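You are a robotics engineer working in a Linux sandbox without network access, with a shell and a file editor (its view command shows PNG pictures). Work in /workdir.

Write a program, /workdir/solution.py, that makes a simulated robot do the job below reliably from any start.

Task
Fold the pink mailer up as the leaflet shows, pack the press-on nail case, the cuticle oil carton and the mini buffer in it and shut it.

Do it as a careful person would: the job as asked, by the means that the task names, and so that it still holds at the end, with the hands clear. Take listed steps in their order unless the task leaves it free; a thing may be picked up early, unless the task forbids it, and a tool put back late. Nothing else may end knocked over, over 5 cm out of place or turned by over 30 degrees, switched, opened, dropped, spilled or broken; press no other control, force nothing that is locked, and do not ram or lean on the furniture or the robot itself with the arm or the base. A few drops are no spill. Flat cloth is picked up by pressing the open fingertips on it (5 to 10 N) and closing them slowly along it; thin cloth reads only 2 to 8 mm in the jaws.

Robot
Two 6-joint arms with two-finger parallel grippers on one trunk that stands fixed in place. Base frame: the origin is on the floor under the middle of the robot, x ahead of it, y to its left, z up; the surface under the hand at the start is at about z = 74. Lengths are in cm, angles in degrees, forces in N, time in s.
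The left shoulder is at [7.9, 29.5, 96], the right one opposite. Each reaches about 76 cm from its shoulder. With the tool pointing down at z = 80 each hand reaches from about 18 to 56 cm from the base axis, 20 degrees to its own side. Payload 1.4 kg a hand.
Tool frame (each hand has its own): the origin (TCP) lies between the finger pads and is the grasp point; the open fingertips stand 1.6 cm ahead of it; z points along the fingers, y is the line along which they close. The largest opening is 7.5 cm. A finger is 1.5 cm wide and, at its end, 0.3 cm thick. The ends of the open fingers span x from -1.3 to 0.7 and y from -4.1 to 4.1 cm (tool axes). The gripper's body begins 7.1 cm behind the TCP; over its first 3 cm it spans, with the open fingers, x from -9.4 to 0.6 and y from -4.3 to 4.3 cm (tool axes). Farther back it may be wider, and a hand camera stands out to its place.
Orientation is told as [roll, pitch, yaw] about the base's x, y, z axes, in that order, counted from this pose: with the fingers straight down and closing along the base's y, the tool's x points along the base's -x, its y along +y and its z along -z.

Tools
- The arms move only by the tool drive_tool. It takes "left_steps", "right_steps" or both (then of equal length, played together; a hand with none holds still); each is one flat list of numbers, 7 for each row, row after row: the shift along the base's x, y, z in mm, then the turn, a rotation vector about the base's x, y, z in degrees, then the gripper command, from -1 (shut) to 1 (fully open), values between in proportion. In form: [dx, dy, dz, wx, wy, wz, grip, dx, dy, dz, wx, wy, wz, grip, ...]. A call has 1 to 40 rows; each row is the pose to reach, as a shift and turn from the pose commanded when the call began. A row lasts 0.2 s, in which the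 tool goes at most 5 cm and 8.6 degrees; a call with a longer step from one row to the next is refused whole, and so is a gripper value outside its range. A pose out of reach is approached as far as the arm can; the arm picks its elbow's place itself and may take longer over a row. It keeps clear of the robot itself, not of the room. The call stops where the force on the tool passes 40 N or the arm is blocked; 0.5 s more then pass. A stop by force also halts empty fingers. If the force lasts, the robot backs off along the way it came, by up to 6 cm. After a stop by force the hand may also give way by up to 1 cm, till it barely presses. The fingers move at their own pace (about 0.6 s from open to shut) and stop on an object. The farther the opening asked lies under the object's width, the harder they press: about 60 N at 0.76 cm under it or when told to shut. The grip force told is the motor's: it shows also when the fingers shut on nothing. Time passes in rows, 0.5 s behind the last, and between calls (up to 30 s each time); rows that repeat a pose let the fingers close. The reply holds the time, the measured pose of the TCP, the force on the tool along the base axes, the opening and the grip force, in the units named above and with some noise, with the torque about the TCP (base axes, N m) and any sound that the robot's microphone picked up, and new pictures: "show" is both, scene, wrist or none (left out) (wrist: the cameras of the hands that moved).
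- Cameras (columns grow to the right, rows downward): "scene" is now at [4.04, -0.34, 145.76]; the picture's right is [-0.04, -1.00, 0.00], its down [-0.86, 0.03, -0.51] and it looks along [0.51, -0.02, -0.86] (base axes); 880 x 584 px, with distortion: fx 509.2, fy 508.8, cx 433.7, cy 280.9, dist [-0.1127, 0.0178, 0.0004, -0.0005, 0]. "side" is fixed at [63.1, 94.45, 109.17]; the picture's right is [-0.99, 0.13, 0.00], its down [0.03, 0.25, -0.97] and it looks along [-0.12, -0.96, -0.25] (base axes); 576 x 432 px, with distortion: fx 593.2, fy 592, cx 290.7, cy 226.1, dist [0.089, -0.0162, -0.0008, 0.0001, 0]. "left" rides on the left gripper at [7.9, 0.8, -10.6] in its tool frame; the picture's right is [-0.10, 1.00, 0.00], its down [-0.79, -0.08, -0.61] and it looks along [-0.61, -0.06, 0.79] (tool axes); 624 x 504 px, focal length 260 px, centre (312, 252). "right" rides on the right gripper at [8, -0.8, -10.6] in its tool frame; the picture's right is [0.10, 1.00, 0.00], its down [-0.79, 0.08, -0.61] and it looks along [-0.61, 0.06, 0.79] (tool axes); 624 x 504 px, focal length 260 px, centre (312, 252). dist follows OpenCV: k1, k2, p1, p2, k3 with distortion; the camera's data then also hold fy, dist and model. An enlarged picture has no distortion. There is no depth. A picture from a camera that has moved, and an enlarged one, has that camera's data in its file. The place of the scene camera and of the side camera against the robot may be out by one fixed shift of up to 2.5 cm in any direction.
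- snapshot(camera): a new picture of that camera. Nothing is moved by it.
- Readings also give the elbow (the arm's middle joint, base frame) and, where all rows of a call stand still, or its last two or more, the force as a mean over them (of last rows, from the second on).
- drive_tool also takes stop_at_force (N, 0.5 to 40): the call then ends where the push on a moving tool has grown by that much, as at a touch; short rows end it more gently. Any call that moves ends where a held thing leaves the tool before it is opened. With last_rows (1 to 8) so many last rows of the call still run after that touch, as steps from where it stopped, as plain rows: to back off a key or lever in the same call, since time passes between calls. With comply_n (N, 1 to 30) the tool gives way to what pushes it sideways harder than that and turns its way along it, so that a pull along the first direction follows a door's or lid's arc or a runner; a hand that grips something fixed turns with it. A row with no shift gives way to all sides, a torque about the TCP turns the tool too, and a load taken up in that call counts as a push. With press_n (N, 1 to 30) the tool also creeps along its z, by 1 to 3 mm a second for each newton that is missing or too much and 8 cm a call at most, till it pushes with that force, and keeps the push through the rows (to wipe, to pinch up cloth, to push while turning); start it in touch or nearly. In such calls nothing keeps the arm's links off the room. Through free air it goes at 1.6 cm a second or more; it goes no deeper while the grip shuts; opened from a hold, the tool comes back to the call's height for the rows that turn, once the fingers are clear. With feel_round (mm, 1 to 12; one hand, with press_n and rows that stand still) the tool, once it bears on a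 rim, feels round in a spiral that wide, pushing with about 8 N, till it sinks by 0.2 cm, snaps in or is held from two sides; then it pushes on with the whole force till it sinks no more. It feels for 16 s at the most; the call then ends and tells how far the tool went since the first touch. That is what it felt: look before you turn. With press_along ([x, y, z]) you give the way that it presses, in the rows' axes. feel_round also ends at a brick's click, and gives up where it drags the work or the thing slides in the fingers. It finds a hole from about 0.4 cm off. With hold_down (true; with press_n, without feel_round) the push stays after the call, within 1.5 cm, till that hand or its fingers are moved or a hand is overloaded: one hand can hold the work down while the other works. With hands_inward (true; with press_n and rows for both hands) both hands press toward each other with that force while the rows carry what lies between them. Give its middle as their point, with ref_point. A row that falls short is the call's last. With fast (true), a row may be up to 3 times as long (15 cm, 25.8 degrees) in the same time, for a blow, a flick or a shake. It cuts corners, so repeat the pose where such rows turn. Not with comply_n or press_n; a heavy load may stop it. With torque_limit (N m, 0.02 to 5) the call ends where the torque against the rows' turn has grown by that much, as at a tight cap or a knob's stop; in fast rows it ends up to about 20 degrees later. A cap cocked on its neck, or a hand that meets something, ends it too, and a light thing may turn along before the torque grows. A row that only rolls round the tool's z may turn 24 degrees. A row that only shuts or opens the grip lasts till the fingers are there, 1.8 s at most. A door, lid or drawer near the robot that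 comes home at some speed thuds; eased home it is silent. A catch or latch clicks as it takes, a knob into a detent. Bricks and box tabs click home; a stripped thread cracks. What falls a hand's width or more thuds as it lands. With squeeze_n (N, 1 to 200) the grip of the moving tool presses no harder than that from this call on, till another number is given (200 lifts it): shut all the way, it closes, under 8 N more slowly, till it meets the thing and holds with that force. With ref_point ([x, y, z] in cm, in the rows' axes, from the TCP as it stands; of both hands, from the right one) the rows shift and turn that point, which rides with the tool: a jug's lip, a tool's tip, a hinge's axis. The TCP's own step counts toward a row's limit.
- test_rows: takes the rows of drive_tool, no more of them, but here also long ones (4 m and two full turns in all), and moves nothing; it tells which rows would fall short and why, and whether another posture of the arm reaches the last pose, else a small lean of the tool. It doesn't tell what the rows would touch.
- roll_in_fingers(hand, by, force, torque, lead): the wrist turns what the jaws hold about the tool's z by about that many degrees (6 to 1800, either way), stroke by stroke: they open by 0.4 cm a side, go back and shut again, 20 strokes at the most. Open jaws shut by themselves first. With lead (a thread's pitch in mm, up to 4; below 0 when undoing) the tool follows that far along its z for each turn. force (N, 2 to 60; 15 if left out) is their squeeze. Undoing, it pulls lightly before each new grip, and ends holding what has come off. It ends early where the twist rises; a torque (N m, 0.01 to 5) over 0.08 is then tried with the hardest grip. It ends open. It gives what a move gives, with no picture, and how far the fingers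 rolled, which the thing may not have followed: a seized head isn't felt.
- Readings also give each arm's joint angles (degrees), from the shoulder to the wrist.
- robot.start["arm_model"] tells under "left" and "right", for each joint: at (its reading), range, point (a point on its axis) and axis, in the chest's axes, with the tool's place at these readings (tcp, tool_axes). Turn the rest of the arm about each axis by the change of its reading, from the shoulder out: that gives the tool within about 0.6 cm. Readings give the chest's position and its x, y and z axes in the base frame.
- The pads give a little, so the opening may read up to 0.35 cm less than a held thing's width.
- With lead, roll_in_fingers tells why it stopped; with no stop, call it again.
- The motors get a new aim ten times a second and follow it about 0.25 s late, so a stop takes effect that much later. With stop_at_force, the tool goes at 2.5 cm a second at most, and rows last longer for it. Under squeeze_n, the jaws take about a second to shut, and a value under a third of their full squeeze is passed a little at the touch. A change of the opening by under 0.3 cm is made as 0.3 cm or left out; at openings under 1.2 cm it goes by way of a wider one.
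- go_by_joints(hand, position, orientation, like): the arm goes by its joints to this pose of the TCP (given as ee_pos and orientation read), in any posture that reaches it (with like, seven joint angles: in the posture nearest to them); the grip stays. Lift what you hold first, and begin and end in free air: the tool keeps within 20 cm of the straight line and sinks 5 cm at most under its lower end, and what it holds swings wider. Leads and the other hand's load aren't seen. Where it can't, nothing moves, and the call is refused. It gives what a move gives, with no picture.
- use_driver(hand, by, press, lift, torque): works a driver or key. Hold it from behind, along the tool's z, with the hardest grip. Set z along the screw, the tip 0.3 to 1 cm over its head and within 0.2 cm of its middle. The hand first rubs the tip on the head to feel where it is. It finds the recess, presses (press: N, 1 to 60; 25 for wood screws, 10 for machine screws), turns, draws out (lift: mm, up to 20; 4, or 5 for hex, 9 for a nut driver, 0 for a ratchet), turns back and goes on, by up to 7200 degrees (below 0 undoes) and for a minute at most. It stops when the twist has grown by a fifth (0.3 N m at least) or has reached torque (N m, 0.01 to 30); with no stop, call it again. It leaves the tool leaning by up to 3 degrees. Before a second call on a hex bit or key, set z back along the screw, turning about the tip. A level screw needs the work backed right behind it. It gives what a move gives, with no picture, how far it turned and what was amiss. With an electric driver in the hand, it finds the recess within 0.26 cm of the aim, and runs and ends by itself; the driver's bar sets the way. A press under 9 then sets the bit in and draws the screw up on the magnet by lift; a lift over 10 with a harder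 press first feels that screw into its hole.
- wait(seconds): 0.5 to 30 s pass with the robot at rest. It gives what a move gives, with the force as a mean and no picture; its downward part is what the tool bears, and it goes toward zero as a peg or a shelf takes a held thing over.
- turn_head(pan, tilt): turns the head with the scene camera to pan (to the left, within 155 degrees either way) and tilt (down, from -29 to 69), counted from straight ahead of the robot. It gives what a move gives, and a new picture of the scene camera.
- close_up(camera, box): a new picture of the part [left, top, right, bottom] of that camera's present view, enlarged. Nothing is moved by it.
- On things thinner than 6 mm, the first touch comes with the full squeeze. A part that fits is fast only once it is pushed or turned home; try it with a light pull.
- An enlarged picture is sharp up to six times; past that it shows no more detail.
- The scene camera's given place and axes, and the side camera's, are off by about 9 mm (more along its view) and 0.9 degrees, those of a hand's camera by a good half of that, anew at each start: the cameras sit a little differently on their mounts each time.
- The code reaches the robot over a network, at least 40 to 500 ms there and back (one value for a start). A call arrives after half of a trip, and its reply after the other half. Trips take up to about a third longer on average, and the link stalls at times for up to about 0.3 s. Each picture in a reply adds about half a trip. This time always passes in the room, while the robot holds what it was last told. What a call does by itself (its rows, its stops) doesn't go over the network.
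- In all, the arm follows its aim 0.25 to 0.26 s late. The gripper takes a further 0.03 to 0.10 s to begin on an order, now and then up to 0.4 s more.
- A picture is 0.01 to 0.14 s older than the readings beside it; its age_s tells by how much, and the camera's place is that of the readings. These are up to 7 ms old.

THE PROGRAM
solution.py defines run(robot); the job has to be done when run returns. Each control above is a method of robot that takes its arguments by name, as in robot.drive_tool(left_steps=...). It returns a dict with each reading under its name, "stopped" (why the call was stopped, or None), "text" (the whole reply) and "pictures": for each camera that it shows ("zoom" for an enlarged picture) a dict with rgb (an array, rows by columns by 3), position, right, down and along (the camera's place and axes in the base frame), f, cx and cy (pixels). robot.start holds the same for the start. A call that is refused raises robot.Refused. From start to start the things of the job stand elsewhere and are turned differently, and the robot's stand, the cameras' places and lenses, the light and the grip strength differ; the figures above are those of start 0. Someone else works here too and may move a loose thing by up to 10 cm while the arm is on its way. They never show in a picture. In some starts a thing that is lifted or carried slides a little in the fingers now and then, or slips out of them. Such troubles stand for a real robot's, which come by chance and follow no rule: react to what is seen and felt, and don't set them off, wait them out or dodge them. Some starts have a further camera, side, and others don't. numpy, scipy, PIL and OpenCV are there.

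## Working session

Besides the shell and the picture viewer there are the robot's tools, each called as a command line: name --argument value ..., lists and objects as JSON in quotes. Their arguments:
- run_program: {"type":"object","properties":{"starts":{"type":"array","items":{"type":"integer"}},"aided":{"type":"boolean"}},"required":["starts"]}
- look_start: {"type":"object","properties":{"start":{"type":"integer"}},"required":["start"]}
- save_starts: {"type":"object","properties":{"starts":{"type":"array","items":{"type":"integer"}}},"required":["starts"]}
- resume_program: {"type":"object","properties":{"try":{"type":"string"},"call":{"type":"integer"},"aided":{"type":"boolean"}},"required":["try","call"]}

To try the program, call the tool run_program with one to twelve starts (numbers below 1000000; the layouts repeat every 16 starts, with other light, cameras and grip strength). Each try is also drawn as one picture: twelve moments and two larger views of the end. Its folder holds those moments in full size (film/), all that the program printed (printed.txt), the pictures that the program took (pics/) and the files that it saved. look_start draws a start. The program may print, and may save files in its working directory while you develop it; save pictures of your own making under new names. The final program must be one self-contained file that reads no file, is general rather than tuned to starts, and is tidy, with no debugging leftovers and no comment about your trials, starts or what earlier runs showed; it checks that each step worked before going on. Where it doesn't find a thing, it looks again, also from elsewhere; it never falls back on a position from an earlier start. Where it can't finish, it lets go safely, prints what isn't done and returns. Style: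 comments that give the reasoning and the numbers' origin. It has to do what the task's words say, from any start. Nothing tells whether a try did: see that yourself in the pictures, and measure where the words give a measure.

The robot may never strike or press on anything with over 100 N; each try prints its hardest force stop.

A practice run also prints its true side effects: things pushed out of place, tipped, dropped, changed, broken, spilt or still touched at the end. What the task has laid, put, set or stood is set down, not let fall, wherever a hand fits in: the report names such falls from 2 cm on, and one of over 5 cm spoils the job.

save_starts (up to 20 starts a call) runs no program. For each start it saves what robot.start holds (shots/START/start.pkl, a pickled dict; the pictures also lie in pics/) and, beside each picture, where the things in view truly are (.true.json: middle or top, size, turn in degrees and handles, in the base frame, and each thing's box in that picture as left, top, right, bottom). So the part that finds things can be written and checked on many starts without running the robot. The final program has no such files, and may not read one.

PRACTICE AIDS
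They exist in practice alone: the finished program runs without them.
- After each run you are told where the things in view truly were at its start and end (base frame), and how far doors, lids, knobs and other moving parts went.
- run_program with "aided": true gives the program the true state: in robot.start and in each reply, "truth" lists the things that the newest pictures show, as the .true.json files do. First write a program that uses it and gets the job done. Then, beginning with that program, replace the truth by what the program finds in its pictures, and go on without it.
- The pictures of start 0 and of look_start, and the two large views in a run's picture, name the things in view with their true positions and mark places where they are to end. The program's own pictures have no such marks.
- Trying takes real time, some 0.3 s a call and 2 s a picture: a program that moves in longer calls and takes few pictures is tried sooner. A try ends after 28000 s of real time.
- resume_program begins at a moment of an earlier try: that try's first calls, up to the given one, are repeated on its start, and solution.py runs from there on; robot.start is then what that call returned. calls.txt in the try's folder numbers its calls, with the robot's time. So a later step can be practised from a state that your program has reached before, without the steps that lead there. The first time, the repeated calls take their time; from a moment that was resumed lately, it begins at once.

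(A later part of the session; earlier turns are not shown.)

```bash
cd /workdir/src; ls; wc -l *.py; cat a_geo.py c_rig.py d_model.py
```

```text
a_geo.py
b_arm.py
c_rig.py
d_model.py
dry.py
dry.txt
e_see.py
ev.py
f_find.py
fmap.py
g_plan.py
h_ways.py
i_bench.py
j_fold.py
k_pack.py
l_job.py
lg
lib.py
mk.sh
ov
sub.py
sv.py
t.py
t2.py
t3.py
tr
trm.py
tt
x1.py
x2.py
z_debug.py
   106 a_geo.py
   121 b_arm.py
   193 c_rig.py
   142 d_model.py
    52 dry.py
   233 e_see.py
    27 ev.py
   157 f_find.py
    17 fmap.py
   197 g_plan.py
   443 h_ways.py
   280 i_bench.py
   236 j_fold.py
   180 k_pack.py
   195 l_job.py
    63 lib.py
     4 sub.py
     6 sv.py
     5 t.py
    41 t2.py
    14 t3.py
    11 trm.py
    27 x1.py
    13 x2.py
   138 z_debug.py
  2901 total
import re
from collections import namedtuple
from contextlib import suppress
from functools import partial
from itertools import product

import cv2
import numpy as np
from scipy.optimize import least_squares
from scipy.sparse import csgraph, csr_matrix
from scipy.spatial.transform import Rotation

# ---------------------------------------------------------------- geometry (cm, degrees, N)

TABLE = 74.0
UP, ZERO = np.array([0.0, 0.0, 1.0]), np.zeros(3)
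HANDS = ('left', 'right')
OTHER = {'left': 'right', 'right': 'left'}


def vec(*a):
    return np.array(a[0] if len(a) == 1 else a, float)


def norm(v):
    return np.linalg.norm(v, axis=-1)


def unit(v):
    return vec(v) / (norm(v)[..., None] + 1e-12)


def dot(a, b):
    return (a * b).sum(-1)


def at_most(v, length):
    return v * min(1, length / (norm(v) + 1e-9))


def cos(deg):
    return np.cos(np.radians(deg))


def sin(deg):
    return np.sin(np.radians(deg))


def atan2(y, x):
    return np.degrees(np.arctan2(y, x))


def wrap(deg, period=360):
    return (deg + period / 2) % period - period / 2


def spin(w):
    """The rotation matrix of a rotation vector."""
    return Rotation.from_rotvec(w, degrees=True).as_matrix()


def rot(axis, deg):
    return spin(unit(axis) * deg)


def rotvec(R):
    return Rotation.from_matrix(R).as_rotvec(degrees=True)


def axes(z, x):
    """Tool axes with the fingers along z and the camera's side as near to x as can be."""
    z = unit(z)
    x = unit(x - z * dot(x, z)[..., None])
    return np.stack([x, np.cross(z, x), z], -1)


def box_gap(X, low, high):
    """How far points lie outside a box (below 0: inside)."""
    off = np.maximum(low - X, X - high)
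    return norm(np.maximum(off, 0)) + np.minimum(off.max(-1), 0)


def project(cam, P):
    P = np.atleast_2d(P) - cam['position']
    depth = P @ cam['along']
    x, y = P @ cam['right'] / depth, P @ cam['down'] / depth
    if 'dist' in cam:
        k1, k2, p1, p2, k3 = cam['dist']
        r = x * x + y * y
        k = 1 + k1 * r + k2 * r * r + k3 * r ** 3
        x, y = x * k + 2 * p1 * x * y + p2 * (r + 2 * x * x), y * k + p1 * (r + 2 * y * y) + 2 * p2 * x * y
    return np.stack([cam['f'] * x + cam['cx'], cam.get('fy', cam['f']) * y + cam['cy']], -1)


class Failed(Exception):
    """A step did not work; the text says which."""


class Jammed(Failed):
    """The lid would not go past the side walls."""


class OutOfReach(Failed):
    """The robot would not take a hand as far as it was asked."""


# ---------------------------------------------------------------- moving

# Friction stops each joint this far short of its aim (read off aim and arrival in free moves, less a sixth).
SLACK = vec(0.28, 1.15, 0.85, 1.1, 1.0, 0.9)
# How far the joints' readings (degrees) and the head's camera (cm) are usually off, and the noise of a pose that a hand's camera gives.
USUAL_ERROR, SIGHTING_NOISE = vec(0.5, 0.6, 0.5, 2.7, 1.3, 2.5, 1.2, 1.2, 0.8), vec(0.3, 0.3, 0.3, 0.8, 0.8, 0.8)
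HARDEST = 24  # N; with the friction in the readings this stays under the robot's stop at 40
# A pose to reach (None keeps the last), the force of the fingertips there, and the mailer as it then is.
Step = namedtuple('Step', 'p R jaws push mailer', defaults=(None, None, None, ZERO, None))


def in_small_steps(steps):
    """The same path with a step about every millimetre."""
    path = [steps[0]]
    for a, b in zip(steps, steps[1:]):
        turn, n = rotvec(b.R @ a.R.T), int(10 * norm(b.p - a.p)) + 1
        path += [Step(a.p + k * (b.p - a.p), spin(k * turn) @ a.R, a.jaws + k * (b.jaws - a.jaws), a.push + k * (b.push - a.push), b.mailer)
                 for k in np.arange(1, n + 1) / n]
    return path


class Hand:
    """What is known of one hand. Poses are true ones: readings put right by the joints' bias and by what its camera last saw."""

    def __init__(self, name, reading):
        self.name = name
        self.bias, self.shift, self.turn = np.zeros(6), np.zeros(3), np.eye(3)
        self.mounts, self.fixes, self.causes = [], np.zeros((0, 6)), np.zeros((0, 9))
        self.read(reading)
        self.jaws = self.opening
        self.resume()

    def read(self, reading):
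        turned = Rotation.from_euler('xyz', reading[self.name + '_orientation'], degrees=True).as_matrix()
        self.raw = vec(reading[self.name + '_ee_pos']), turned @ np.diag([-1.0, 1.0, -1.0])
        self.readings = ik(self.name, *self.raw)[0]
        self.opening = reading[self.name + '_opening']
        self.force = vec(reading[self.name + '_ft_force'])

    def resume(self):
        """After a stop the robot's aim is where the hand is."""
        self.joints, self.heading, self.push = self.readings, np.zeros(6), ZERO

    def check_aim(self):
        """Rows count from the last command, so an error in what that was would last. In free air it shows."""
        if norm(self.pose[0] - self.aim[0]) > 1:
            self.joints = self.readings

    def pose_at(self, joints):
        p, R = fk(self.name, joints + self.bias)
        return p + self.shift, self.turn @ R

    @property
    def pose(self):
        return self.pose_at(self.readings)

    @property
    def aim(self):
        return self.pose_at(self.joints)

    def errors(self):
        """The joints' bias and the head's offset that best explain all that the camera has shown so far."""
        A, y = self.causes, (self.fixes / SIGHTING_NOISE).ravel()
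        return np.split(np.linalg.solve(A.T @ A + np.diag(USUAL_ERROR ** -2), A.T @ y), [6])

    def put_right(self, shift, turn):
        p, R = self.pose[0] + shift, turn @ self.pose[1]
        self.fixes = np.vstack([self.fixes, np.r_[p - self.raw[0], rotvec(R @ self.raw[1].T)]])
        self.causes = np.vstack([self.causes, np.c_[slopes(self.name, self.readings), np.eye(6, 3)] / SIGHTING_NOISE[:, None]])
        self.bias = self.errors()[0]
        expected, Q = fk(self.name, self.readings + self.bias)
        self.shift, self.turn = p - expected, R @ Q.T

    def forget_posture(self):
        """What the bias does not explain holds only near the posture in which it was seen."""
        self.shift, self.turn = self.errors()[1], np.eye(3)

    def command(self, p, R, push):
        q = ik(self.name, p - self.shift, self.turn.T @ R)[0] - self.bias
        self.heading = np.clip(self.heading + (q - self.joints) / 0.15, -1, 1)
        self.joints, self.push = q, push
        return self.commanded()

    def commanded(self):
        """Each joint is led by its slack and by what it yields to the push, so that the hand keeps its pose."""
        q = self.joints + SLACK * self.heading + give(self.name, self.joints, self.push)
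        # Where a wrist joint would pass its limit, the whole hand is shifted instead.
        (p, R), (_, Q) = fk(self.name, q), fk(self.name, np.r_[q[:3], np.clip(q[3:], RANGES[3:, 0] + 2, RANGES[3:, 1] - 2)])
        return p + TIP * (R - Q)[:, 2], Q


class Rig:
    """The robot's calls, and the newest readings."""

    def __init__(self, robot):
        self.robot = robot
        self.hands = {name: Hand(name, robot.start) for name in HANDS}
        self.clicks = 0

    def call(self, name, **args):
        try:
            reply = getattr(self.robot, name)(**args)
        except self.robot.Refused as refusal:
            for hand in self.hands.values():
                hand.resume()
            raise Failed(f'the robot refused a call: {refusal}') from refusal
        for hand in self.hands.values():
            if hand.name + '_ee_pos' in reply:
                hand.read(reply)
        self.clicks += sum(line.count('click') for line in reply['text'].splitlines() if 'heard' in line)
        return reply

    def picture(self, camera):
        return self.call('snapshot', camera=camera)['pictures'][camera]

    def move(self, name, steps, stride=2.5, rest=0, **options):
        """Drive through steps, by stride cm a row at most; 3.5 N of push count as a centimetre."""
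        hand = self.hands[name]
        rows = [(*hand.commanded(), 0, hand.joints, hand.heading, hand.push)]
        for step in steps:
            (p, R), push = hand.aim, hand.push
            shift, turn = (ZERO if step.p is None else step.p - p), (ZERO if step.R is None else rotvec(step.R @ R.T))
            hand.jaws = hand.jaws if step.jaws is None else step.jaws
            n = int(max(norm(shift + (step.push - push) / 3.5) / stride, norm(turn) / 7) - 1e-3) + 1
            for k in np.arange(1, n + 1) / n:
                (a, Ra), (b, Rb) = rows[-1][:2], hand.command(p + shift * k, spin(turn * k) @ R, push + (step.push - push) * k)
                w = rotvec(Rb @ Ra.T)
                parts = int(max(norm(b - a) / 4.9, norm(w) / 8.5)) + 1
                rows += [(a + (b - a) * j, spin(w * j) @ Ra, hand.jaws, hand.joints, hand.heading, hand.push) for j in np.arange(1, parts + 1) / parts]
        rows += rows[-1:] * rest
        for first in range(0, len(rows) - 1, 40):
            reply = self.drive(name, rows[first:first + 41], **options)
            short = re.search(r'out of reach.*?\(row (\d+): (.*?);', reply['text'])
            if reply['stopped']:
                hand.resume()
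                raise Failed(f"the {name} hand stopped: {reply['stopped']}")
            if short:
                p, R, _, hand.joints, hand.heading, hand.push = rows[first + int(short[1]) - 1]
                if 'meet' in short[2]:
                    # Right at the robot's guard the next move might be refused too.
                    away = vec(2, 0, 0) if 'body' in short[2] else vec(0, -2 * MIRROR[name], 0)
                    self.drive(name, [(p, R), (p + away, R, hand.jaws)])
                    hand.joints = hand.joints + ik(name, p + away, R)[0] - ik(name, p, R)[0]
                raise OutOfReach(f'the {name} hand fell short: {short[2]}')

    def drive(self, name, rows, **options):
        """One call, from the pose in the first row through the poses and openings in the others."""
        p0, R0 = rows[0][:2]
        numbers = [float(v) for p, R, jaws, *_ in rows[1:] for v in (*(10 * (p - p0)), *rotvec(R @ R0.T), np.clip(2 * jaws / WIDE - 1, -1, 1))]
        return self.call('drive_tool', **{name + '_steps': numbers}, **options)

    def go(self, name, p=None, R=None, jaws=None, push=ZERO, **options):
        self.move(name, [Step(p, R, jaws, push)], **options)

    def follow(self, name, steps, pace=1.3, most=4.5, finger=ZERO):
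        """Work along a path against a load that is only roughly known. Gives the mailer as far as it was bent.

        The aim gains a pace with each call, but in the direction that the path has where the lagging hand truly is.
        If only one finger works, its side is given, so that the jaws may open or close on the way.
        """
        hand, path = self.hands[name], in_small_steps(steps)
        P = vec([step.p + fingertip(step.R, step.jaws, finger) for step in path])
        along = np.r_[0, np.cumsum(norm(np.diff(P, axis=0)))]
        tangents, i, lag, force, aside = unit(np.gradient(P, axis=0)), 0, 0.0, 0.0, np.zeros(3)
        while along[-1] - along[i] > 0.25 and lag < most and norm(hand.push) < HARDEST - 0.1:
            k = min(np.searchsorted(along, along[i] + pace), len(P) - 1)
            soft, ahead = compliance(name, ik(name, path[k].p, path[k].R)[0]), tangents[k]
            # The arm is far stiffer in some directions, so the push that would undo a lag is kept within 30 degrees of the path.
            way = np.linalg.solve(soft, ahead)
            way = ahead + at_most(way / (way @ ahead) - ahead, 0.58)
            push = at_most(path[k].push + force * way + at_most(np.linalg.solve(soft, aside), 8), HARDEST)
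            try:
                self.move(name, [path[k]._replace(push=push)], stride=0.7)
            except OutOfReach:
                lag = most
            tip = hand.pose[0] + fingertip(hand.pose[1], hand.opening, finger)
            i += np.argmin(norm(P[i:k + 25] - tip))
            behind = max(along[k] - along[i], 0.3) if k == len(P) - 1 else along[k] - along[i]
            lag, force, aside = lag + behind, force + behind / (ahead @ soft @ way), aside + 0.6 * (P[i] - tip)
            aside = at_most(aside - tangents[i] * (aside @ tangents[i]), 2.5)
        return path[i].mailer

    def settle(self, name, step, within=0.2, tries=2):
        """Add what the hand still lacks of a pose to its aim. More than friction explains is a touch, and is left."""
        hand = self.hands[name]
        for _ in range(tries):
            p, R = hand.pose
            error = rotvec(step.R @ R.T)
            if norm(step.p - p) > 1.3 or (norm(step.p - p) < within and norm(error) < 2.5):
                break
            self.go(name, hand.aim[0] + 0.9 * (step.p - p), spin(0.7 * error) @ hand.aim[1], push=hand.push)


# ---------------------------------------------------------------- the mailer

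CARD = 0.3


def blank():
    """Panel -> (parent, a point of its crease, the way out from it, outline), measured on the flat blank.

    u runs to the right and v to the back, from the middle of the base.
    """
    def box(u0, u1, v0, v1):
        return [(u0, v0), (u1, v0), (u1, v1), (u0, v1)]
    tuck = [(-8.17, 23.6), (8.17, 23.6), (8.17, 27.3), (7.5, 28.65), (6.1, 29.3), (-6.1, 29.3), (-7.5, 28.65), (-8.17, 27.3)]
    ear = [(9.5, 6.1), (14.95, 6.1), (14.95, 10.3), (12.35, 11.75), (9.5, 11.75)]
    wing = [(8.73 + 5.27 * k, 12.4 + 5.0 * k ** 1.8) for k in np.linspace(0, 1, 6)] + [(14, 21.1), (8.73, 23)]
    inner = [(16.82, -5.6), (22.85, -5.3), (22.85, 5.3), (16.82, 5.6)]
    panels = {'base': (None, (0, 0), (1, 0), box(-9.82, 9.82, -5.9, 5.9)),
              'front': ('base', (0, -5.9), (0, -1), box(-9.48, 9.48, -12.2, -5.9)),
              'back': ('base', (0, 5.9), (0, 1), box(-9.48, 9.48, 5.9, 12.2)),
              'lid': ('back', (0, 12.2), (0, 1), box(-8.73, 8.73, 12.2, 23.6)),
              'tuck': ('lid', (0, 23.6), (0, 1), tuck)}
    for side, s in (('R', 1), ('L', -1)):
        for name, parent, crease, outline in (('fear', 'front', 9.5, [(u, -v) for u, v in ear]), ('bear', 'back', 9.5, ear),
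                                              ('wing', 'lid', 8.73, wing), ('outer', 'base', 9.82, box(9.82, 16.12, -5.9, 5.9)),
                                              ('top', 'outer' + side, 16.12, box(16.12, 16.82, -5.6, 5.6)),
                                              ('inner', 'top' + side, 16.82, inner)):
            panels[name + side] = parent, (s * crease, 0), (s, 0), [(s * u, v) for u, v in outline]
    return panels


def half_planes(outline):
    """Inward normals and offsets of a convex outline's sides."""
    P = vec(outline)
    N = unit((np.roll(P, -1, 0) - P)[:, ::-1] * (-1, 1))
    N *= np.sign(dot(P.mean(0) - P, N))[:, None]
    return N.T, dot(P, N)


PANELS = blank()
SIDES = {name: half_planes(panel[3]) for name, panel in PANELS.items()}
SIGN = {'R': 1, 'L': -1}


def wall_creases(side):
    return [name + side for name in ('outer', 'top', 'inner')]


def springs_back_to(bend):
    """The angle at which a crease rests after it was bent this far (a line through measured pairs)."""
    return 0.62 * max(bend - 14, 0)


def bend_for(rest):
    return rest / 0.62 + 14


def crease_torque(length, bend, rest=0):
    """N cm that hold a crease of this length at an angle (from the hands' lag): elastic near its rest, then nearly even."""
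    return length * (1.1 + 0.006 * bend) * min(1, (bend - rest) / (bend_for(abs(rest)) - abs(rest)))


class Mailer:
    """The middle and turn of the base, and the angle of every crease; the base's is how far it is rocked back."""

    name = 'pink mailer'

    def __init__(self, centre, yaw, **angles):
        self.centre, self.yaw = vec(centre[0], centre[1], TABLE), yaw
        self.pose = np.r_[self.centre[:2], yaw]
        self.angle = {name: float(angles.get(name, 0)) for name in PANELS}
        self.R = rot(UP, yaw)
        self.u, self.v = self.R[:, 0], self.R[:, 1]
        rocked = self.R @ rot((-1, 0, 0), self.angle['base'])
        self.frames = {'base': (rocked, self.at(0, 5.9, CARD / 2) - 5.9 * rocked[:, 1])}

    def but(self, **angles):
        return Mailer(self.centre, self.yaw, **{**self.angle, **angles})

    def stands(self, side):
        """Whether a side wall is rolled in. One that is not held by its tabs springs much farther open."""
        outer, top, inner = (self.angle[name] for name in wall_creases(side))
        return outer > 75 and top + inner > 140

    def settled(self):
        """A crease that seems to be open by less than can be measured lies flat, and a side wall squares all that it holds."""
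        square = [name for side in SIGN if self.stands(side) for name in (*wall_creases(side), 'fear' + side, 'bear' + side, 'front', 'back')]
        return self.but(**{**{name: 0 for name, angle in self.angle.items() if abs(angle) < 7}, **dict.fromkeys(square, 90)})

    def moved(self, centre, yaw):
        return Mailer(centre, yaw, **self.angle)

    def at(self, u, v, z=0.0):
        return self.centre + self.R @ vec(u, v, z)

    def local(self, p):
        return (p - self.centre) @ self.R

    def frame(self, name):
        """Turn and shift that take a panel from the flat blank to where it is."""
        if name not in self.frames:
            parent, crease, out, _ = PANELS[name]
            R, t = self.frame(parent)
            Q = R @ rot((out[1], -out[0], 0), self.angle[name])
            self.frames[name] = Q, t + (R - Q) @ vec(*crease, 0)
        return self.frames[name]

    def on(self, name, uv, over=0.0):
        """Where points of the blank are, so far over the middle of the card."""
        R, t = self.frame(name)
        return t + vec(uv) @ R[:, :2].T + over * R[:, 2]

    def across(self, name):
        """The way from a panel's crease to its free edge, and the way that it faces."""
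        R = self.frame(name)[0]
        return R @ vec(*PANELS[name][2], 0), R[:, 2]

    def crease(self, name):
        """A point of a panel's crease, the way out from it on the flat, and the way that the panel first rises."""
        parent, point, out, _ = PANELS[name]
        R = self.frame(parent)[0]
        return self.on(parent, point), R @ vec(*out, 0), R[:, 2]

    def outline(self, name):
        return self.on(name, PANELS[name][3])

    def shapes(self):
        return [self.outline(name) for name in PANELS]

    def rims(self):
        return np.concatenate([P + k * (np.roll(P, 1, 0) - P) for P in self.shapes() for k in (0, .25, .5, .75)])

    def beside(self, name, X):
        """How far points lie outside a panel's outline (below 0: inside), and how far over its middle."""
        R, t = self.frame(name)
        L, (N, offset) = (X - t) @ R, SIDES[name]
        return (offset - L[..., :2] @ N).max(-1), L[..., 2]

    def gap(self, name, X):
        outside, over = self.beside(name, X)
        return np.hypot(np.maximum(outside, 0), over) - CARD / 2
```

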